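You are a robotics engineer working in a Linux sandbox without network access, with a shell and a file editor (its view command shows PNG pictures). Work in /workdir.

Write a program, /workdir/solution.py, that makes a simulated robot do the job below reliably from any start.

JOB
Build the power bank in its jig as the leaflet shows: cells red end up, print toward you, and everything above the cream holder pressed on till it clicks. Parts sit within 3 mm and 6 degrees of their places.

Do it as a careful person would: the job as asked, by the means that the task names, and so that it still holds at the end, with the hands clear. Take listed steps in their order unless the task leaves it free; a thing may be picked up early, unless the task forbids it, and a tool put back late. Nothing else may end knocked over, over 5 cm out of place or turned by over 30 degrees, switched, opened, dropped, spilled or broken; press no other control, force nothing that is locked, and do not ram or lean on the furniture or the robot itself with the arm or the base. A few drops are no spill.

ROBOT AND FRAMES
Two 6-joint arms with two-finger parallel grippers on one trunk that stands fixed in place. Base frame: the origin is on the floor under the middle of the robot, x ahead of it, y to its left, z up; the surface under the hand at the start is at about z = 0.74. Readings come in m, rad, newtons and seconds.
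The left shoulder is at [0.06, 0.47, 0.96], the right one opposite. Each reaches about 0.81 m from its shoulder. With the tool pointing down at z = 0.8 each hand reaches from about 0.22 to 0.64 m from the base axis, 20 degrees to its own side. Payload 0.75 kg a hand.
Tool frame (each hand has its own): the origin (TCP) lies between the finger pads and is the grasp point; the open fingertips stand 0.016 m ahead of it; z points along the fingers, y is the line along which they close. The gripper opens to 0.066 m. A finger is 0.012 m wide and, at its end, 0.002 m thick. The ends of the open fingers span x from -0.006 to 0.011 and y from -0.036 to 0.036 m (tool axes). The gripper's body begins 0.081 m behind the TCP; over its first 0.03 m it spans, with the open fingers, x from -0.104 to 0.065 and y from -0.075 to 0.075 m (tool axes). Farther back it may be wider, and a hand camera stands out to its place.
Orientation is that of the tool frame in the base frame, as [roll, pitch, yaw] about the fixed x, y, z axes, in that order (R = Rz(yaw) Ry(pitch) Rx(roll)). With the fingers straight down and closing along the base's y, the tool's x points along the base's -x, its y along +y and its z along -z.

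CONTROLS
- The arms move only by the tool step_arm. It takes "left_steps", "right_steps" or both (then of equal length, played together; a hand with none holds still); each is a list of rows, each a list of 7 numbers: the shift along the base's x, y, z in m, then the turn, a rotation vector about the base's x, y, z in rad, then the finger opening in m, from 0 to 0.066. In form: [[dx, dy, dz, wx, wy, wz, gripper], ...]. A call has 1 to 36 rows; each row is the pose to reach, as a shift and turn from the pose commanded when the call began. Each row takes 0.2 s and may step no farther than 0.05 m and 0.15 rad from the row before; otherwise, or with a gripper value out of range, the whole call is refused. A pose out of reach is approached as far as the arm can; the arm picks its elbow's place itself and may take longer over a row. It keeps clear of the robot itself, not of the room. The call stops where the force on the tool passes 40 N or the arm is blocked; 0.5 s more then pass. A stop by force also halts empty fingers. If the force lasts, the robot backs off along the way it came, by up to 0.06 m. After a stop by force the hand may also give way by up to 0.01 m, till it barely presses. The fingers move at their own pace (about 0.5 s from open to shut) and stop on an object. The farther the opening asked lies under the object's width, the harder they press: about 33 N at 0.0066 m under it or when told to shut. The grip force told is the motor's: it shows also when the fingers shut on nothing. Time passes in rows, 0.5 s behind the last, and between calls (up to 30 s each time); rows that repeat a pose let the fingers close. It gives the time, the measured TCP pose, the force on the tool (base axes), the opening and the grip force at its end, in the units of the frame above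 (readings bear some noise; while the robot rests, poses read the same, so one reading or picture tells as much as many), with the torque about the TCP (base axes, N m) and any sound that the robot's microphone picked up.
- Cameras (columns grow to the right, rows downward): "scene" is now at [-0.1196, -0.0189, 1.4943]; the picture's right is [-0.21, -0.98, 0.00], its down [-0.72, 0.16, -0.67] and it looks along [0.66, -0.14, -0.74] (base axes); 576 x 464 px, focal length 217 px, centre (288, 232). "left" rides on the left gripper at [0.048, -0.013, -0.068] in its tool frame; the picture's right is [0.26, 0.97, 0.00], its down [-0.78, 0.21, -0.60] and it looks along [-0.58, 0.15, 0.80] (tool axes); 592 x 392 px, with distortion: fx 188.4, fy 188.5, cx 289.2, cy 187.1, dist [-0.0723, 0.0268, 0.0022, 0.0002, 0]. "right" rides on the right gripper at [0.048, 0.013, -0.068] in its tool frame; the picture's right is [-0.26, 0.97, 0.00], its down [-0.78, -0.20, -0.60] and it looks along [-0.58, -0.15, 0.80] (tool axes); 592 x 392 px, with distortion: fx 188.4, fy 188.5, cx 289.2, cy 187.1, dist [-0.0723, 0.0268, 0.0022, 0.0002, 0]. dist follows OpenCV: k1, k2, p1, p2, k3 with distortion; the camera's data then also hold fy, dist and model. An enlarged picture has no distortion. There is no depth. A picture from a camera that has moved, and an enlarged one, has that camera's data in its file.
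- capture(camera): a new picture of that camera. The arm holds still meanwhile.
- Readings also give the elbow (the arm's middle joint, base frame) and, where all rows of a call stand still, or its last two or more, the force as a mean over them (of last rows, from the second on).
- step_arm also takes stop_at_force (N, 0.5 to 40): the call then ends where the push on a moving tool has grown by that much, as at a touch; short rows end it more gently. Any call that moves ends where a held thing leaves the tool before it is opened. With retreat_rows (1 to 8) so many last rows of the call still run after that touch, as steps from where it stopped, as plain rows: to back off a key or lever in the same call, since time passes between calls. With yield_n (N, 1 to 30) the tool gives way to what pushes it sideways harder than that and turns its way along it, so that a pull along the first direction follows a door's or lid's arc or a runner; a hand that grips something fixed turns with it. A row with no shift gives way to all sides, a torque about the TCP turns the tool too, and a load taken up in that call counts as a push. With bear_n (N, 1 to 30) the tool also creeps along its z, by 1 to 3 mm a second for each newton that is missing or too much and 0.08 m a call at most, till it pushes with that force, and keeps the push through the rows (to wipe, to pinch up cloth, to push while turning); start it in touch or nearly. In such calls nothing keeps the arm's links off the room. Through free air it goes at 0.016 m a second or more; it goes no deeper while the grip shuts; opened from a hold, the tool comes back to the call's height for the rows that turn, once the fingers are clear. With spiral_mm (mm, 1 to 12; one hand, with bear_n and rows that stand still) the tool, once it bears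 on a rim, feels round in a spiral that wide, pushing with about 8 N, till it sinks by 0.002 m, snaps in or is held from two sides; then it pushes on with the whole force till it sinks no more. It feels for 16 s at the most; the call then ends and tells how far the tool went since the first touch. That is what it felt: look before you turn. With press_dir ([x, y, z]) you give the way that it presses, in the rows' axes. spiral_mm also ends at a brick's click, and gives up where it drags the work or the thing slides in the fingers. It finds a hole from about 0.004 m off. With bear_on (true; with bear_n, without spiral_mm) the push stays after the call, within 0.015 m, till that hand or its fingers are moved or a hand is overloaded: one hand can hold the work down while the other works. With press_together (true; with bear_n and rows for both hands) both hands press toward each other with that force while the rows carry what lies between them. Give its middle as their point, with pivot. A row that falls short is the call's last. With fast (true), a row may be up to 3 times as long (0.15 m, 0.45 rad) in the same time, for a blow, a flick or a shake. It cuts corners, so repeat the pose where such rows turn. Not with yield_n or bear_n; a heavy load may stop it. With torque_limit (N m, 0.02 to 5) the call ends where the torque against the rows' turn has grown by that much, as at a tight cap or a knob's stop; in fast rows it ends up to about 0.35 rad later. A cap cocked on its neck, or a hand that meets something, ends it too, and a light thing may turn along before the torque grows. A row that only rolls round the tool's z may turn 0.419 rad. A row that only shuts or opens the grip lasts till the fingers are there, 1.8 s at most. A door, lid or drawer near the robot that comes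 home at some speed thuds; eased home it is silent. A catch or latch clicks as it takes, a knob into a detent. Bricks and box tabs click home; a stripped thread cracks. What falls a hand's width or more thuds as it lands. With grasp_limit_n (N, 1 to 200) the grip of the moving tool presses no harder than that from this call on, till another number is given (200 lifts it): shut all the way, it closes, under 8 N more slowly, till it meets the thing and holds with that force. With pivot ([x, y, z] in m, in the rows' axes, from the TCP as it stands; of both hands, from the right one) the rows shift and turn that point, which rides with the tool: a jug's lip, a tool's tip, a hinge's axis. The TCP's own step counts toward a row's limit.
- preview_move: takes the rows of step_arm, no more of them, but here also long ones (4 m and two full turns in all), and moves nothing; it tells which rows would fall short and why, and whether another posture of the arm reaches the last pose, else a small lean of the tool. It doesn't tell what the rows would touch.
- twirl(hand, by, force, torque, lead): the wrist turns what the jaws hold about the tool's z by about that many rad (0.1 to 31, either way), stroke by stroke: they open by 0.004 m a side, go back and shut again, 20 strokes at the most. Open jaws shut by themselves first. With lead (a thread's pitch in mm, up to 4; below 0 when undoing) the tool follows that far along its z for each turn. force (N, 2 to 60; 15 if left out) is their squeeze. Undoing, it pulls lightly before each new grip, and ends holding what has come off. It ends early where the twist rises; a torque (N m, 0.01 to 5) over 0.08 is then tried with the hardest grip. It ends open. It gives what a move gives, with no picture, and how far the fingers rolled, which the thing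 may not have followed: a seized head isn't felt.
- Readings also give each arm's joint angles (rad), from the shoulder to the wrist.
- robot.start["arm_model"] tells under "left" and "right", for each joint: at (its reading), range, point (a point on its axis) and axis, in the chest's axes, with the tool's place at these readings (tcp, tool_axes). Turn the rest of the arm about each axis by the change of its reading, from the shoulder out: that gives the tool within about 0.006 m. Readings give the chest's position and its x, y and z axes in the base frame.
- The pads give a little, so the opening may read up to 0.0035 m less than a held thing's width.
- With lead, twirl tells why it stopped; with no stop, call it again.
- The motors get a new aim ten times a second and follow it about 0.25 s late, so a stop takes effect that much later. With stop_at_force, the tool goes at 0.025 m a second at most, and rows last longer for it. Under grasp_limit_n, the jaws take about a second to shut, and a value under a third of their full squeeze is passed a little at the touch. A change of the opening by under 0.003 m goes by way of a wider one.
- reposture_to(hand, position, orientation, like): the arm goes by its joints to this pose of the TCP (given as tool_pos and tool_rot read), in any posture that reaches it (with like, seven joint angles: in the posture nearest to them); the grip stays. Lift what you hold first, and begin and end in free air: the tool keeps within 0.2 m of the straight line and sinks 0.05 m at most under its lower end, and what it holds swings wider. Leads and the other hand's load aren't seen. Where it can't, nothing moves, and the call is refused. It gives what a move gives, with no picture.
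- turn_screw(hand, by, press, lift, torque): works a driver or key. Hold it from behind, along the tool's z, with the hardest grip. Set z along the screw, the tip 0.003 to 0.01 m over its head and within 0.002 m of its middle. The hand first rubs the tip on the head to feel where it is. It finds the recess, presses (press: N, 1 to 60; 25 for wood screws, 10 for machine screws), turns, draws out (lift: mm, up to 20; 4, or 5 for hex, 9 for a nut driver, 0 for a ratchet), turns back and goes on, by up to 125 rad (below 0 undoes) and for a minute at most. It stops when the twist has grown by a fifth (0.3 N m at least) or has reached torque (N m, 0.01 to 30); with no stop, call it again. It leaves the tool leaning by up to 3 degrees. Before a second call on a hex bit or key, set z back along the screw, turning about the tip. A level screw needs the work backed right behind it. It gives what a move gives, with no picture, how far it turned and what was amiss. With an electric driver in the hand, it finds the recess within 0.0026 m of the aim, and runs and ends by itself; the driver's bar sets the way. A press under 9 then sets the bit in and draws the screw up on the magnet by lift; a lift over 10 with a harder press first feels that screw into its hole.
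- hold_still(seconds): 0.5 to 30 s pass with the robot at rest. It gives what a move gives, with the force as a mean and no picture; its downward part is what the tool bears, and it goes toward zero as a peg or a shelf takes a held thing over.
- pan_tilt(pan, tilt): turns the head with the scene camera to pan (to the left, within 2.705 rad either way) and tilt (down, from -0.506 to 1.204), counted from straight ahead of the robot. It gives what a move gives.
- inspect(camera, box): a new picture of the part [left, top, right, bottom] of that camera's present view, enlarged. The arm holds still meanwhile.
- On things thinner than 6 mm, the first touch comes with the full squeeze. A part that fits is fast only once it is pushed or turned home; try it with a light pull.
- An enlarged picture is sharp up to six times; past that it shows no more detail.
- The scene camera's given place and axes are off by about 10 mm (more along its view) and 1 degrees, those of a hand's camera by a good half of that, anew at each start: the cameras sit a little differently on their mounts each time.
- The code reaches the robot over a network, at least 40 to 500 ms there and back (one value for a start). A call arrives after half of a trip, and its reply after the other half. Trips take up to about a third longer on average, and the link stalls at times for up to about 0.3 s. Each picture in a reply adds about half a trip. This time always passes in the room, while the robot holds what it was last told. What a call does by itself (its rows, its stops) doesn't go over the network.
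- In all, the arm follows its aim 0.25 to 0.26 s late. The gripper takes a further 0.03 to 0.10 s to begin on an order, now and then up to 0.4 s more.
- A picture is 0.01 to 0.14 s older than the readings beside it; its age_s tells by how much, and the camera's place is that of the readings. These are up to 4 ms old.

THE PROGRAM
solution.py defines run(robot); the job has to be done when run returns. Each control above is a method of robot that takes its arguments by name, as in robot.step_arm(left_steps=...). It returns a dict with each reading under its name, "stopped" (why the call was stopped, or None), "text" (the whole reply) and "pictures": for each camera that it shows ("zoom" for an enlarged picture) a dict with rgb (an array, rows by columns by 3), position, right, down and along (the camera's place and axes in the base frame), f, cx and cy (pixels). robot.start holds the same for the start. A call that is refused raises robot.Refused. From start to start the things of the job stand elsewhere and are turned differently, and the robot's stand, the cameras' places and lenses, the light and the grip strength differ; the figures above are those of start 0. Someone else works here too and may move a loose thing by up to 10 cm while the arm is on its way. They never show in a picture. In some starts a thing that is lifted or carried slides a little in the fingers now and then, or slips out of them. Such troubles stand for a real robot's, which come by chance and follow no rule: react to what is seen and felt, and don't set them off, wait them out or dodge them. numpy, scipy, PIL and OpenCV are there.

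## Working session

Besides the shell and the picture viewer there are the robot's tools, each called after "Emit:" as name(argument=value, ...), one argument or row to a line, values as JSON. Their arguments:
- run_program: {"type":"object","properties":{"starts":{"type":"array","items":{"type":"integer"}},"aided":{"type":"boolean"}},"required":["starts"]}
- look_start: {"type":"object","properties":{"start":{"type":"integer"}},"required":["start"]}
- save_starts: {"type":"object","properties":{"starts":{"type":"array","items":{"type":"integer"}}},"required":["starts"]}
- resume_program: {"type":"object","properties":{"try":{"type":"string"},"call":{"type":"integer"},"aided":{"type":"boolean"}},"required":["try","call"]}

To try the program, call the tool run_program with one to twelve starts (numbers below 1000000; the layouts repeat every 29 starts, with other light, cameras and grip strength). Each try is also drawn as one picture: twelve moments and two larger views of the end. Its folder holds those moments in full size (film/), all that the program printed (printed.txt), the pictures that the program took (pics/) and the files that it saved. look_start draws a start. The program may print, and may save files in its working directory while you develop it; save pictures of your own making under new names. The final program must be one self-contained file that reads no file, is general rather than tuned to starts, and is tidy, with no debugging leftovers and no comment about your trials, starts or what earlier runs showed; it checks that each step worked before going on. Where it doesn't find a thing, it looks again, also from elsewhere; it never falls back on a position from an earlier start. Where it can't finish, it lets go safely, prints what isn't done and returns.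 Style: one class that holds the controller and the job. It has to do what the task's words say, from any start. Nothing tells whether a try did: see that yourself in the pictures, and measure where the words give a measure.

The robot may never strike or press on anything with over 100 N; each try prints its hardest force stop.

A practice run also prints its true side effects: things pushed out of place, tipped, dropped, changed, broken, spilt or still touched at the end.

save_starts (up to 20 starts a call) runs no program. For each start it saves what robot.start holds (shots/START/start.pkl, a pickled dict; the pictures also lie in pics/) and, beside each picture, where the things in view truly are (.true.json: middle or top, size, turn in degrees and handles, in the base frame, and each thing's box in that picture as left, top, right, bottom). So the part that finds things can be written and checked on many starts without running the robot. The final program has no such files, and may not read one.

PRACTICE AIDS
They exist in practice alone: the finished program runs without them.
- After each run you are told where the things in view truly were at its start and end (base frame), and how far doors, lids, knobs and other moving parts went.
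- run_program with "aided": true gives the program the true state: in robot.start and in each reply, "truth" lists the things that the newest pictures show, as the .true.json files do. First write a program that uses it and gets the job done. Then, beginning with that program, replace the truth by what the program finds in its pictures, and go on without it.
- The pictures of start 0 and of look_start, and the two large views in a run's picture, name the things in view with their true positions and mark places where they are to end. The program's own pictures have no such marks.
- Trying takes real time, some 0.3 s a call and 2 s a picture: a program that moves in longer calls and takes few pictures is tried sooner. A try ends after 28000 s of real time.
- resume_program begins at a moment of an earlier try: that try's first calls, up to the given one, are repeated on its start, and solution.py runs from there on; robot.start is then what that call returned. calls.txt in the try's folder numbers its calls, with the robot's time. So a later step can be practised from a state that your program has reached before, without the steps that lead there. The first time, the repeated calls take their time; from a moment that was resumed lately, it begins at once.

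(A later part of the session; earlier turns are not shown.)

```bash
cd /workdir; wc -l src/*.py; diff -r dev/src_034 src | grep -v '^Only' | wc -l
```

```text
    82 src/a_pose.py
   201 src/b_shapes.py
     9 src/build.py
   206 src/c_vision.py
   171 src/c_zcolour.py
   127 src/d_arm.py
   166 src/e_parts.py
   382 src/f_job.py
   194 src/g_plan.py
   370 src/h_handle.py
   179 src/i_survey.py
    74 src/j_job.py
  2161 total
399
```

```bash
cd /workdir; cat src/d_arm.py src/e_parts.py src/g_plan.py
```

```text
# ---------------------------------------------------------------- arms and hands
# Joint angles are kept as the right arm counts them; the left arm's readings are mirrored.

AXES = (Z, Y, Y, Z, Y, Z)
LINKS = np.array([(0, 0, 0), (0.05955, 0, 0.3), (0, 0, 0.3), (0, 0, 0), (0, 0, 0), (0, 0, 0.1997)])
LOWEST = np.array([-3.054, -1.815, 0.197, -3.054, -1.833, -3.054])
HIGHEST = np.array([3.054, 1.222, 3.107, 3.054, 2.199, 3.054])
READ = [0, 1, 3, 4, 5, 6]
STIFFNESS = np.array([43, 265, 227, 10, 37, 10.4])
# How far a joint's aim must lead it, in rad: for the weight that it bears (per N m), and for friction.
SAG = np.array([0, 3.15, 2.3, 17, 12, 30]) * 1e-3
DRAG = np.array([3.5, 4, 8, 3.5, 2, 4]) * 1e-3
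LOADED_DRAG = np.array([0, 1.25, 0, 0, 0, 0]) * 1e-3
WIDEST = 0.066
MOUNT = pose(Rotation.from_matrix([[-0.2557, -0.776, -0.5766], [0.9668, -0.2052, -0.1526], [0, -0.5964, 0.8027]]).as_matrix(), (0.0475, 0.0127, -0.068))
PAD = np.array([2.2, 0, 16]) * MM
TIP_EDGES = np.array([(-2.8, 0, 16), (7.1, 0, 16), (2.2, -2, 16), (2.2, 2, 16)]) * MM
# Sections of a finger (y counts outward from the gap) and of the hand behind it: z, x and y spans.
FINGER = (((16, (-2.8, 7.1), (0, 2)), (-40, (-22.6, 17.8), (5.7, 26.6))),
          ((-40, (-24, 24), (5.7, 29)), (-81, (-32, 33), (5.7, 40))))
PALM = (((-81, (-22, 33), (-75, 75)), (-110, (-22, 33), (-75, 75))),
        ((-85, (-104, -22), (-25, 25)), (-135, (-104, -22), (-25, 25))),
        ((-62, (40, 65), (-26, 26)), (-90, (33, 65), (-26, 26))),
        ((-110, (-38, 38), (-40, 40)), (-230, (-35, 35), (-35, 35))))


def chain(joints):
    """The tool's pose, and each joint's axis and a point on it, in the shoulder's frame."""
    rot, at = np.broadcast_to(np.eye(3), joints.shape[:-1] + (3, 3)), np.zeros(joints.shape[:-1] + (3,))
    axes, points = [], []
    for angle, axis, link in zip(np.moveaxis(joints, -1, 0), AXES, LINKS):
        axes.append(rot @ axis)
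        points.append(at)
        rot = rot @ turn(np.multiply.outer(angle, axis))
        at = at + rot @ link
    return pose(rot, at), np.stack(axes, -2), np.stack(points, -2)


def jacobian(joints, point=(0, 0, 0)):
    """How a point of the tool shifts and turns with each joint."""
    tool, axes, points = chain(joints)
    return np.vstack([np.cross(axes, carry(tool, point) - points).T, axes.T])


def weight_torques(joints):
    tool, axes, points = chain(joints)
    loads = ((2, 0.8, 0.7 * points[2]), (3, 0.75, 0.45 * points[2] + 0.55 * points[3]), (6, 0.7, carry(tool, [-0.012, 0, -0.11])))
    return sum(9.81 * mass * (np.cross(centre - points, -Z) * axes).sum(1) * (np.arange(6) < bearers) for bearers, mass, centre in loads)


def joint_solutions(tool):
    """Both wrist postures that give a tool pose in the shoulder's frame; NaN where it is too far."""
    wrist = tool[..., :3, 3] - LINKS[5, 2] * tool[..., :3, 2]
    upper, fore, kink = np.linalg.norm(LINKS[1]), LINKS[2, 2], np.arctan2(LINKS[1, 0], LINKS[1, 2])
    cosine = (np.square(wrist).sum(-1) - upper ** 2 - fore ** 2) / (2 * upper * fore)
    bend = np.arccos(np.clip(cosine, -1, 1))
    swing = np.arctan2(wrist[..., 1], wrist[..., 0])
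    lean = np.arctan2(np.hypot(wrist[..., 0], wrist[..., 1]), wrist[..., 2]) - np.arctan2(fore * np.sin(bend), upper + fore * np.cos(bend))
    rest = turn(np.multiply.outer(-lean - bend, Y)) @ turn(np.multiply.outer(-swing, Z)) @ tool[..., :3, :3]
    both = [np.stack([swing, lean - kink, bend + kink, np.arctan2(s * rest[..., 1, 2], s * rest[..., 0, 2]),
                      s * np.arccos(np.clip(rest[..., 2, 2], -1, 1)), np.arctan2(s * rest[..., 2, 1], -s * rest[..., 2, 0])], -1) for s in (1, -1)]
    return np.where((cosine < 1)[..., None, None], np.stack(both, -2), np.nan)


def leeway(joints):
    """How far a posture is from the joints' limits and from a straight elbow or wrist; 0.3 is well enough."""
    limits = np.minimum(joints - LOWEST, HIGHEST - joints).min(-1)
    return np.nan_to_num(np.minimum(np.minimum(4 * limits, joints[..., 2] - LOWEST[2]), 2 * np.abs(joints[..., 4]) - 0.1), nan=-1)


def joints_for(tool, counted, shift, angle):
    """The joint angles that agree best with a read tool pose and with the coarser joint readings."""
    weight = np.linalg.inv(spread(shift, angle))
    rows = jacobian(counted)
    return counted + np.linalg.solve(rows.T @ weight @ rows + np.eye(6) / 0.0007 ** 2, rows.T @ weight @ offset(chain(counted)[0], tool))


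def section_solid(sections, side=1, gap=0.0):
    return solid([(x, side * (y + gap), z) for z, xs, ys in sections for x in xs for y in ys], None, 0.5)


def fingers_shape(width):
    """The fingers at an opening, with the edges that the hand's own camera sees."""
    gap, pieces = width / MM / 2, []
    for side in (-1, 1):
        pieces += [section_solid(sections, side, gap) for sections in FINGER]
        back, front, outer = (np.array(ends) * [1, side, 1] + side * gap * Y for ends in (
            [(-2.8, -0.1, 16), (-19.1, 4.45, -30)], [(7.15, 0, 16), (15.75, 4.95, -30)], [(7, 1.95, 16), (16.15, 22.2, -30)]))
        inside, top = unit([0, -side, -0.1]), unit([1, 0, 0.3])
        pieces += [line(*back, inside, unit([-1, 0, 0.25])), line(*front, inside, top),
                   line(*outer, top, unit([0, side, 0.35])), line(back[0], front[0], inside, Z)]
    return shape(pieces)


def skin(sections, first, last):
    """Points on a solid's front and sides, from first to last mm apart, each with the margin it needs."""
    near, far = (np.array([z, *xs, *ys], float) for z, xs, ys in sections)
    rows, along = [], 0.0
    while along < 1.001:
        z, x0, x1, y0, y1 = near + along * (far - near)
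        step = first + along * (last - first)
        xs, ys = np.linspace(x0, x1, count(x1 - x0 + step, step)), np.linspace(y0, y1, count(y1 - y0 + step, step))
        rows += [(x, y, z, 0.3 * (step - 2.5) + 0.035 * max(-z - 10, 0)) for x in xs for y in ys if along == 0 or x in (x0, x1) or y in (y0, y1)]
        along += step / (near[0] - far[0])
    return np.array(rows) * MM


def fingertip_poses(points, way, tilt, roll):
    """Tool poses that lean by tilt toward a bearing, with the shut fingers' lowest edge at the points; and that edge."""
    rot = turn(np.outer(way, Z)) @ turn(np.outer(np.pi - tilt, Y)) @ turn(np.outer(roll, Z))
    tips = TIP_EDGES[(rot[:, 2] @ TIP_EDGES.T).argmin(1)]
    return pose(rot, points - (rot @ tips[..., None])[..., 0]), tips


PALM_SHAPE = shape([section_solid(sections) for sections in PALM])
WRIST_SHAPE = shape(box(130, 130, (-280, -140), None)[-1:])
FOREARM_SHAPE = shape(box(80, 80, (-40, 330), None)[-1:])
FINGER_SKIN = np.vstack([skin(FINGER[0], 2.5, 10), skin(FINGER[1], 16, 20)])
PALM_SKIN = np.vstack([skin(sections, step, step) for sections, step in zip(PALM, (20, 20, 14, 30))])
SKIN = np.vstack([FINGER_SKIN, FINGER_SKIN * [1, -1, 1, 1], PALM_SKIN])
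SWAY = np.repeat([0.5, -0.5, 0], [len(FINGER_SKIN), len(FINGER_SKIN), len(PALM_SKIN)])


def hand_gaps(tools, widths, solids):
    """How far hands at these poses and openings stay from the solids."""
    local = SKIN[:, :3] + np.multiply.outer(np.multiply.outer(widths, SWAY), Y)
    return (distances(carry(tools, local), solids) - SKIN[:, 3]).min(-1)
# ---------------------------------------------------------------- the station and the parts
# The station's frame has its origin on the mat under the middle of the jig, x to the robot's right,
# y away from it and z up. A part's frame lies the same way when it is seated, with z = 0 at its foot.

TABLE = -8 * MM
AREA = np.array([(-0.6, -0.45), (0.6, 0.18)])
CELL_SPOTS = [(x, y) for y in (22, -22) for x in (-39, -13, 13, 39)]
PORTS = (-37, -17, 3)

BASE = shape(
    box(116, 68, (3.6, 22), "black", 0.1), *[bore(x, y, 22, 19.05) for x, y in CELL_SPOTS],
    *[rod(x, 0, (22, 56), 7.6, "black", 0, (1,)) + rod(x, 0, (56, 68), 4.5, "black", 0, ()) for x in (-52.5, 52.5)])
STATION = shape(
    box(800, (-215, 105), (-8, -0.1), "mat", 1),
    *[box(x, 84, (0, 3.3), "silver", 0.1) for x in both_sides(63.6, 72)],
    *[box(x, y, (0, 3.3), "silver", 0.1) for x in both_sides(30, 63.6) for y in both_sides(38.9, 46)],
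    *[box(around(-282, 196), around(y, 32), (0, 16), "grey", 0.3) for y in (-110, -175)],
    *[box(around(-190, 84), around(y, 20), (0, 14), "grey", 0.3) + bore(-216, y, 14, 5.7) + bore(-164, y, 14, 5.7) for y in (20, -40)],
    box(around(-70, 80), around(-160, 26), (0, 10), "grey", 0.3), window(-70, -160, 10, 25.2, 5.7),
    box(around(45, 32), around(-160, 26), (0, 10), "grey", 0.3), window(45, -160, 10, 14, 5.2),
    *[box(around(x, 26), around(-170, 20), (0, 12), "grey", 0.3) + window(x, -170, 12, 13.3, 5.6) for x in (115, 160, 205)],
    *[box(around(x, 7), around(-15, 70), (0, 7), "black", 0.3) for x in (-361, -309)],
    box(116, 68, (3.6, 22), "black", 0.1), *[bore(x, y, 22, 19.05) for x, y in CELL_SPOTS])
MAT, FIXTURES = shape(STATION.solids[:1]), shape(STATION.solids[1:])
# The table, the leaflet and the walls; the platform that bears the arms is given in the robot's frame.
ROOM = shape(*[box(*spans, None)[-1:] for spans in ((1800, (-700, 400), (-200, -8)), ((-262, 245), (121, 220), (-8, 330)),
                                                    ((-900, -700), (-700, 400), (-8, 900)), (1800, (290, 400), (-8, 900)))])
WALLS = shape(ROOM.solids[1:])
PLATFORM = shape(box((-300, 170), 1300, (775, 840), None)[-1:])

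SHAPES = dict(
    cell=shape(rod(0, 0, (0, 65), 18.5, "teal", 2.5), patch(20, 20, (55.5, 61.5), "red"), disc(65.15, 13.9, "red"), disc(65.15, 6.6, "silver"), patch(14, 14, 1, None, True)),
    holder=shape(box(114, 66, (0, 7), "cream"), box(39.8, 13.9, (7, 16.8), "cream"), window(0, 0, 16.8, 25, 5.2),
                 *[bore(x, y, 7, 19.9) for x, y in CELL_SPOTS], *[bore(x, 0, 7, 5.7) for x in (-52.5, 52.5)],
                 *[bore(x, y, 7, 4.5) for x in (-26, 26) for y in (-22, 22)]),
    rail=shape(box(100, 12, (12.5, 21), "red", 0.8), *[rod(x, 0, (0.4, 12.5), 3.8, "silver", 1, (-1,)) for x in (-26, 26)],
               *[window(x, 0, 12.2, 9, 9, -1, "silver") + bore(x, 0, 21, 4) for x in (-39, -13, 13, 39)]),
    board=shape(box(96, 27, (7.1, 8.6), "green"), box(24, 4.5, (0, 7.1), "black"),
                *[box(around(x, 14.4), 7, (8.6, 23), "silver") + window(x, 0, 23, 12.7, 4.9) for x in PORTS],
                box(around(24, 18), 7.7, (8.6, 15.7), "black"), box(around(41.8, 6.5), 6.5, (8.6, 13.1), "silver"),
                rod(41.8, 0, (13.1, 24.7), 3.2, "black", 1, (1,))),
    display=shape(box(20, 18, (6.5, 15.5), "white", 0.7), box(12, 3.5, (0, 6.5), "gold", 0.4), window(0, 0, 15.5, 17.8, 15.85, 1, "black"),
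                  window(0, -6.4, 15.5, 15.8, 1.4, 1, "azure")),
    shell=shape(*[box(124, y, (0, 88), "slate") for y in both_sides(35, 38)], *[box(x, 76, (0, 88), "slate") for x in both_sides(59, 62)]),
    lid=shape(box(124, 76, (5, 8), "black", 0.2), box(117, 69, (0, 5), "black"), box(55, around(19.2, 11), (5, 21.5), "black", 3),
              *[window(x, 0, 8, 15.7, 8.5) for x in PORTS], window(23.9, 0, 8, 18.8, 16.5), bore(41.6, 0, 8, 11.8)),
    button=shape(rod(0, 0, (0, 14), 10, "orange", 0.9)),
    plug=shape(box(16, 9, (12, 20), "white", 0.8), box(12, 4.6, (0.5, 12), "white", 0.2)))


ROUND = pose(turn(np.outer(np.arange(0, 360, 15) * DEG, Z)))
HALF_TURN = ROUND[12]
END_OVER_END = pose(turn(np.pi * X), 14 * MM * Z)
BUTTON_END = np.array([(x, y, 14) for x in np.arange(-3, 3.1, 0.5) for y in np.arange(-3, 3.1, 0.5) if np.hypot(x, y) < 3.2]) * MM
STRIPE = np.array([(x, -6.4, 15.5) for x in np.linspace(-7, 7, 15)]) * MM
PRINT = np.array([(x, -38, z) for z in range(44, 62, 2) for x in np.linspace(-30, 30, 100)]) * MM
UPRIGHT, ON_FRONT, ON_BACK, ON_TOP = pose(turn(np.outer(np.array([0, 90, -90, 180]) * DEG, X)))
ON_LEFT, ON_RIGHT = pose(turn(np.outer(np.array([-90, 90]) * DEG, Y)))
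# The ways in which a loose part may lie, as turns in degrees from upright.
TILTS = {name: [a * X for a in about_x] + [a * Y for a in about_y] for name, about_x, about_y in (
    ("cell", (0, 90, 180), ()), ("holder", (0,), ()), ("rail", (0, 90, 180), ()), ("board", (0, 30, -30, 130, -130, 180), ()),
    ("display", (0, 50, -50, 90, -90, 180), (50, -50, 90, -90)), ("shell", (0,), ()), ("lid", (0,), ()), ("button", (0, 90), ()), ("plug", (0, 85, 180), (85,)))}
SPARES = np.array([2.2, 4, 7]) * MM
LEANS = pose(turn(np.outer(np.array([0, 4, 8, 12]) * DEG, X)))
# Where a grasp does not fit as it is, it may be taken higher, or turned about the vertical, or leaning: rise, twist, lean and cost.
EASINGS = [(rise * MM, twist * DEG, lean * DEG, 2 * rise + abs(twist + lean) / 6 + 6 * bool(twist or lean))
           for twist, lean in ((0, 0), (0, 10), (0, -10), (15, 0), (-15, 0), (30, 0), (-30, 0), (45, 0), (-45, 0)) for rise in (0, 1.5, 3)]
# The stroke that finds a way in: how far under the rim, how far short and how much of the slope.
STROKE = ((-2.5, 1, 1), (0, 1, 1), (2, 1, 1), (3.5, 0.8, 1), (5, 0.6, 1), (6, 0.3, 0.9), (7, 0, 0.6), (8, 0, 0.3))
# How far a thing may have slid, or have gone astray: shift and turn.
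SLID, ASTRAY = (2.5 * MM, 0.07), (7 * MM, 0.25)
AWKWARD = 24
TRIES = 6
RUN_IN, LIFT, HOVER = 40 * MM, 40 * MM, 12 * MM


def gap_cost(gaps):
    return np.where(gaps > -1.2 * MM, 10 * np.exp(-np.maximum(gaps / (1.2 * MM), -1)), np.inf)


def cheapest(costs, most=25):
    order = np.argsort(costs)[:most]
    return order[np.isfinite(costs[order])]


def pinch(at, axis, width, bite=2, cost=0.0, skews=(0,), angles=range(0, 360, 15), shallow=False):
    """Grasps, from all sides, that close along an axis on a point; the tips pass it by bite.

    In a shallow grasp it is the tips' lowest corner that comes to the point."""
    rows = []
    for angle in angles:
        z = turn(axis * angle * DEG) @ (X if axis is Z else -Z)
        for y in (axis, -axis):
            for skew in skews:
                rot = np.column_stack([np.cross(y, z), y, z]) @ turn(X * skew * DEG)
                tip = TIP_EDGES[int(rot[2, 0] < 0)] if shallow else PAD
                rows.append((pose(rot, np.array(at) * MM + rot @ (bite * MM * Z - tip)), width * MM, cost + 0.1 * abs(skew)))
    return rows


def unlike(turns, tilts, step):
    """The tilts, each turned about the vertical in steps of degrees, but for those that look like an earlier one."""
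    kept = []
    for m in (pose(turn(np.outer(np.arange(0, 360, step) * DEG, Z)))[:, None] @ tilts).reshape(-1, 4, 4):
        if not kept or apart(Record(turns=turns), m, np.array(kept)).min() > 4 * DEG:
            kept.append(m)
    return np.array(kept)


def part(name, seats, entries, release, turns, rests, presses, *pinches, slopes=(0, 0), short=1.8, clicks=True, firm=0, twin=None):
    """What there is to know of a kind of part.

    It has to find its way in at the entries, in mm over the seat; it lands short of them by some mm, its foot sloping by
    so many degrees along x and y. It may be let go between the two heights of release, and is then pressed home at the
    presses, with firm newtons at least. It looks alike after its turns, has the outline of its twin and lies safely on its rests."""
< truncated lines 243-287 >
...85.3)], [9.2], (0, 5), ROUND, [UPRIGHT, ON_TOP, ON_FRONT], [(0, 0, 14)],
              pinch((0, 0, 10), X, 10, angles=HALF), pinch((0, 0, 5), X, 10, angles=HALF), pinch((0, 0, 7), Z, 14, 1, cost=1, angles=(0,)),
              slopes=(3, 4), twin=END_OVER_END)
PLUG = part("plug", [(x, 0, 83.6) for x in PORTS], [5], (0, 4), ROUND[::12], [ON_FRONT, ON_TOP], [(0, 0, 20)],
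            pinch((0, 0, 16.5), X, 16, 1), pinch((0, 0, 16.5), X, 16, 0.5, 2, angles=SLANTS, shallow=True), pinch((0, 0, 16), Y, 9, 1),
            pinch((0, 0, 4), Y, 4.7, 1, cost=1), pinch((0, 0, 10), Z, 19.7, 1, cost=1))
PARTS = (CELL, HOLDER, RAIL, BOARD, DISPLAY, SHELL, LID, BUTTON, PLUG)
    # ------------------------------------------------------------ planning grasps
    # A part gets from grasp to grasp by being set down on the table or by being handed over.
    # Costs stand for risk; they are infinite for what can't be done.

    def reach_costs(self, arm, *tools):
        """The cost of passing through these tool poses, for both wrist postures."""
        joints = self.postures(arm, np.array(tools))
        room = np.where(np.abs(np.diff(joints, axis=0)).max((0, -1)) < 0.9, leeway(joints).min(0), 0)
        return np.where(room > 0.1, (0.3 / np.maximum(room, 0.1)) ** 2, np.inf)

    def pick_costs(self, arm, tools, widths, room, solids):
        """The cost of coming to these tool poses and of lifting from them, and the opening to come with."""
        back = tools @ pose(at=-RUN_IN * Z)
        costs = self.reach_costs(arm, back, tools, shifted(tools, LIFT * Z)).min(-1)
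        ok = np.flatnonzero(np.isfinite(costs) & (carry(tools, PALM_SHAPE.corners.reshape(-1, 3))[..., 2].min(1) > TABLE))
        run_in = np.minimum(*[hand_gaps(tools[ok] @ pose(at=-by * Z), widths[ok] + 2 * SPARES[1], solids) for by in (0.015, RUN_IN)])
        ok, run_in = ok[run_in > -MM], run_in[run_in > -MM]
        openings = np.minimum(widths[ok] + 2 * SPARES[:, None], WIDEST)
        risks = np.array([gap_cost(np.minimum(hand_gaps(tools[ok], opening, solids), run_in)) + gap_cost(own[ok]) for opening, own in zip(openings, room)])
        total, best = np.full(len(tools), np.inf), widths.copy()
        total[ok], best[ok] = costs[ok] + risks.min(0), openings[risks.argmin(0), np.arange(len(ok))]
        return total, best

    def pick_table(self, arm, part, poses, solids):
        """pick_costs for the part at each of these poses, each of its like turns and each grasp."""
        tools = (poses[:, None] @ part.turns)[:, :, None] @ part.grasps
        repeats = len(poses) * len(part.turns)
        costs, openings = self.pick_costs(arm, tools.reshape(-1, 4, 4), np.tile(part.widths, repeats), np.tile(part.room, repeats), solids)
        return costs.reshape(tools.shape[:3]), openings.reshape(tools.shape[:3])

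    @staticmethod
    def slope(arm, part):
        """The turn that makes the far corner of the part's foot its lowest."""
        return np.cross(Z, np.r_[part.slopes * np.sign(-arm.base[:2, 3]), 0])

    def seat_costs(self, arm, part, seat, grasps, widths, solids):
        """The poses in which the part may enter its seat (turned alike, leaning), and their cost with each grasp."""
        goals = (seat @ LEANS[:, None] @ part.turns).reshape(-1, 4, 4)
        tools = (goals[:, None] @ grasps).reshape(-1, 4, 4)
        sloping = (nudged(goals, np.r_[(part.entries[0] + HOVER / 2) * Z, self.slope(arm, part)])[:, None] @ grasps).reshape(-1, 4, 4)
        costs = 3 * self.reach_costs(arm, shifted(tools, part.release.mean() * Z), sloping, shifted(sloping, -HOVER * Z)).min(-1)
        ok = np.flatnonzero(np.isfinite(costs))
        openings, high = np.tile(widths, len(goals))[ok] + 2 * SPARES[0], shifted(tools[ok], part.release[1] * Z)
        costs[ok] += gap_cost(np.minimum(*[hand_gaps(high @ pose(at=-by * Z), openings, solids) for by in (0, 0.012)]))
        costs[ok] += 0.15 * gap_cost(np.maximum(hand_gaps(tools[ok], openings, solids), 0)) + 1.5 * (1 - tools[ok, 2, 0])
        return goals, costs.reshape(len(goals), -1) + 40 * np.abs(goals[:, 1:2, 2])

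    @staticmethod
    def pass_costs(part, grasps, widths, taken):
        """The cost of handing the part from these grasps to the part's grasp number taken, for each like turn."""
        tools = (inverse(part.turns @ part.grasps[taken])[:, None] @ grasps).reshape(-1, 4, 4)
        ok = np.flatnonzero(tools[:, 2, 2] < 0.35)
        taker = placed((fingers_shape(part.widths[taken] + 2 * SPARES[1]), EYE), (fingers_shape(part.widths[taken]), EYE), (PALM_SHAPE, EYE), (WRIST_SHAPE, EYE))
        costs = np.full(len(tools), np.inf)
        costs[ok] = 3 + 2 * gap_cost(np.minimum(*[hand_gaps(tools[ok], np.tile(widths, len(part.turns))[ok] + by, taker) for by in (0, 2 * SPARES[0])]) - MM)
        costs[ok] += 1 + tools[ok, 2, 2]
        return costs.reshape(len(part.turns), -1)

    def free_spot(self, part, arm=None):
        """A place on the table as far as may be from all things: between the arms, or out of the way before one of them."""
        spots = np.array([(x, y, 0) for x in np.arange(-0.12, 0.121, 0.02) for y in np.arange(-0.35, -0.245, 0.02)])
        spots[:, 0] += 0.3 * self.midline + 0.7 * arm.base[0, 3] if arm else self.midline
        things = np.array([carry(m, body.middle) for body, m in self.lying()] + [Z + Y])
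        sizes = np.array([body.size.max() / 2 for body, _ in self.lying()] + [0])
        clear = (np.linalg.norm(spots[:, None, :2] - things[:, :2], axis=2) - sizes).min(1) - part.size.max() / 2
        reach = np.max([np.linalg.norm(spots[:, :2] - each.base[:2, 3], axis=1) for each in ([arm] if arm else self.arms)], 0)
        return spots[np.argmax(np.minimum(clear, 0.04) + 0.3 * np.minimum(clear, 0.14) - 0.5 * np.maximum(reach, 0.53) - 0.1 * np.abs(spots[:, 1] + 0.3))]

    @staticmethod
    def resting_places(part, spot, attitudes=None):
        """The part's poses on the table at a spot, in its safe attitudes unless others are given."""
        places = part.rests if attitudes is None else attitudes
        at = spot - carry(places, part.middle)
        at[:, 2] = TABLE - carry(places, part.points)[..., 2].min(1)
        return shifted(places, at)

    def rest_costs(self, arm, places, solids):
        """The poses from which the held thing may be let go onto these places, and their costs."""
        goals = (places[:, None] @ arm.held.part.turns).reshape(-1, 4, 4)
        tips = FINGER_SKIN[:, :3] + arm.grip_width / 2 * Y
        drops = np.maximum(TABLE - carry(goals @ arm.grasp, np.vstack([tips, tips * [1, -1, 1]]))[..., 2].min(1), 0)
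        goals, n = shifted(goals, np.outer(drops, Z)), len(goals)
        costs = self.pick_costs(arm, shifted(goals @ arm.grasp, MM * Z), np.full(n, arm.grip_width), np.tile(SPARES[:, None], n), solids)[0]
        return goals, costs + 2 * drops / MM

    def chart(self, thing, seat):
        """For each hand and grasp, what it still costs to get the thing to the seat."""
        part, solids = thing.part, self.obstacles(thing)
        places = self.resting_places(part, self.free_spot(part))
        rest = np.array([self.pick_table(arm, part, places, solids)[0].min(1) for arm in self.arms])
        values = np.array([self.seat_costs(arm, part, seat, part.grasps, part.widths, solids)[1].min(0) for arm in self.arms]) + part.costs
        for _ in range(3):
            from_rest = 3 + (rest + values[:, None]).min((0, 2))
            better = (rest + from_rest[:, None]).min(1)
            for giver in (0, 1):
                for taken in cheapest(values[1 - giver]):
                    if taken not in part.passes:
                        part.passes[taken] = self.pass_costs(part, part.grasps, part.widths, taken).min(0)
                    better[giver] = np.minimum(better[giver], part.passes[taken] + values[1 - giver, taken])
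            values = np.minimum(values, better + part.costs)
        return Record(seat=seat, solids=solids, values=values, places=places, from_rest=3 + (rest + values[:, None]).min((0, 2)))

    def eased_costs(self, arm, thing, grasps, rise, twist, lean):
        """pick_costs for a hand that is raised, and turned so that its fingers turn the thing as they close; with its poses."""
        part, tools, solids = thing.part, shifted(thing.pose @ grasps, rise * Z), self.obstacles(thing)
        widths, room = np.tile(part.widths, len(part.turns)), np.tile(part.room, len(part.turns))
        pivots, swings = pose(at=carry(tools, PAD)), pose(turn(twist * Z + lean * np.cross(tools[:, :3, 1], Z)))
        swings = pivots @ swings @ inverse(pivots)
        if twist or lean:
            widths = widths / np.cos(twist + lean) + 0.012 * np.tan(abs(twist + lean))
            costs, openings = self.pick_costs(arm, swings @ tools, widths, np.tile(SPARES[:, None], len(tools)), self.obstacles())
            costs += 12 * (widths > 0.5 * part.size.max()) * bool(twist)
            for i in np.flatnonzero(np.isfinite(costs)):
                costs[i] += gap_cost(distances(carry(swings[i] @ thing.pose, part.points) + 4 * MM * Z, solids).min())
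        else:
            costs, openings = self.pick_costs(arm, tools, widths, room, solids)
        costs[(np.abs(tools[:, 2, 1]) > 0.3) & bool(rise or twist or lean)] = np.inf
        return costs, openings, inverse(thing.pose) @ tools, inverse(thing.pose) @ swings @ tools

    def best_pick(self, thing, values):
        """The cheapest way to take up a thing that lies somewhere, given what each hand and grasp still cost after it."""
        part, best = thing.part, Record(cost=np.inf)
        grasps = (part.turns[:, None] @ part.grasps).reshape(-1, 4, 4)
        for rise, twist, lean, cost in EASINGS:
            for arm, value in zip(self.arms, values):
                if best.cost > value.min() + cost + 1 and not (twist and part.turns is ROUND):
                    costs, openings, held, aims = self.eased_costs(arm, thing, grasps, rise, twist, lean)
                    costs += cost + np.tile(value, len(part.turns)) + self.random.uniform(0, thing.mishaps, costs.shape)
                    i = costs.argmin()
                    if costs[i] < best.cost:
                        best = Record(cost=costs[i], arm=arm, grasp=held[i], aim=aims[i], width=part.widths[i % len(part.widths)], opening=openings[i])
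        return best

    def best_rake(self, thing):
        """The hand and the first and last tool poses of a stroke in which the shut fingertips draw a thing nearer."""
        part, solids, best = thing.part, self.obstacles(thing), Record(cost=np.inf)
        points = carry(thing.pose, part.points)
        along, tilt, way, roll, length = np.mgrid[-0.4:0.41:0.2, 25:56:5, -30:31:15, 0:181:180, 0.03:0.091:0.02].reshape(5, -1)
        for arm in self.arms:
            hooks = carry(thing.pose, part.middle + np.outer(along, X) * part.size[0] * (part.size[0] > 0.05))
            way_out = np.arctan2(*(hooks - arm.base[:3, 3]).T[1::-1]) + way * DEG
            ahead = turn(np.outer(way_out, Z))[..., 0]
            starts = hooks + 0.02 * ahead
            ends = starts - (length[:, None] + 0.01) * ahead
            starts[:, 2] = ends[:, 2] = points[:, 2].min() + 4 * MM
            first, last = (fingertip_poses(spots, way_out, tilt * DEG, roll * DEG)[0] for spots in (starts, ends))
            costs = self.reach_costs(arm, shifted(first, 0.025 * Z), first, last).min(-1) + 0.1 * tilt + 0.02 * np.abs(way) - 100 * length - 5 * np.abs(along)
            for i in cheapest(costs, 200):
                gap = hand_gaps(shifted(first[i], np.linspace(0, ends[i] - starts[i], 6)), 0, solids).min()
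                follow = np.exp(-np.linalg.norm(points - hooks[i], axis=1) ** 2 / 0.06 ** 2)[:, None] * length[i] * -ahead[i]
                costs[i] += gap_cost(gap) + gap_cost(min(distances(points + share * follow + 4 * MM * Z, solids).min() for share in (0.5, 1)))
                if costs[i] < best.cost:
                    best = Record(cost=costs[i], arm=arm, first=first[i], last=last[i])
        return best

    def best_move(self, arm, chart):
        """What best to do next with the thing that the arm holds: seat it, set it down or hand it over."""
        part, grasp, width = arm.held.part, arm.grasp[None], np.array([arm.grip_width])
        goals, costs = self.seat_costs(arm, part, chart.seat, grasp, width, chart.solids)
        options = [Record(cost=costs.min(), action="seat", goal=goals[costs.argmin()])]
        goals, costs = self.rest_costs(arm, chart.places, chart.solids)
        costs += chart.from_rest.repeat(len(part.turns))
        options.append(Record(cost=costs.min(), action="rest", goal=goals[costs.argmin()]))
        values = chart.values[int(arm is self.arms[0])]
        for taken in cheapest(values, 60):
            costs = self.pass_costs(part, grasp, width, taken)[:, 0] + values[taken] + self.random.uniform(0, arm.held.mishaps)
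            taking = part.turns[costs.argmin()] @ part.grasps[taken]
            options.append(Record(cost=costs.min(), action="pass", grasp=taking, aim=taking, width=part.widths[taken],
                                  opening=min(part.widths[taken] + 2 * SPARES[1], WIDEST)))
        for option in sorted(options, key=lambda option: option.cost)[:12]:
            if option.action == "pass":
                option.goal = self.meeting(arm, option.grasp)
            if np.isfinite(option.cost) and option.goal is not None:
                return option
        raise Snag("there is no way on with the %s" % part.name)

    def meeting(self, giver, grasp):
        """A pose of the held thing, low over the table, at which both hands can hold it; None if there is none."""
        part, taker, solids = giver.held.part, self.other(giver), self.obstacles()
        poses = pose(Rotation.random(6000, rng=self.random).as_matrix())
        spots = self.free_spot(part) + self.random.uniform([-0.02, -0.03, 0.05], [0.02, 0.03, 0.24], (len(poses), 3))
        poses, costs = shifted(poses, spots - carry(poses, part.middle)), 12 * spots[:, 2]
        for arm, g in ((giver, giver.grasp), (taker, grasp)):
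            tools = poses @ g
            joints = np.nan_to_num(self.postures(arm, tools))
            costs += (self.reach_costs(arm, tools, tools @ pose(at=-RUN_IN * Z)) + 0.08 * np.abs(joints - arm.joints).sum(-1)).min(-1)
            costs += 2 * np.maximum(tools[:, 2, 2], 0) + np.maximum(tools[:, 0, 2] * arm.signs[0], -0.3)
            costs[carry(tools, PALM_SHAPE.corners.reshape(-1, 3))[..., 2].min(1) < TABLE + 0.015] = np.inf
        best = poses[cheapest(costs, 250)]
        if len(best):
            gaps = np.min([hand_gaps(best @ g @ pose(at=-by * Z), WIDEST, solids) for g in (giver.grasp, grasp) for by in (0, RUN_IN)]
                          + [distances(carry(best, part.points), solids).min(1)], 0)
            return next(iter(best[gaps > 0.015]), None)
        return None
```

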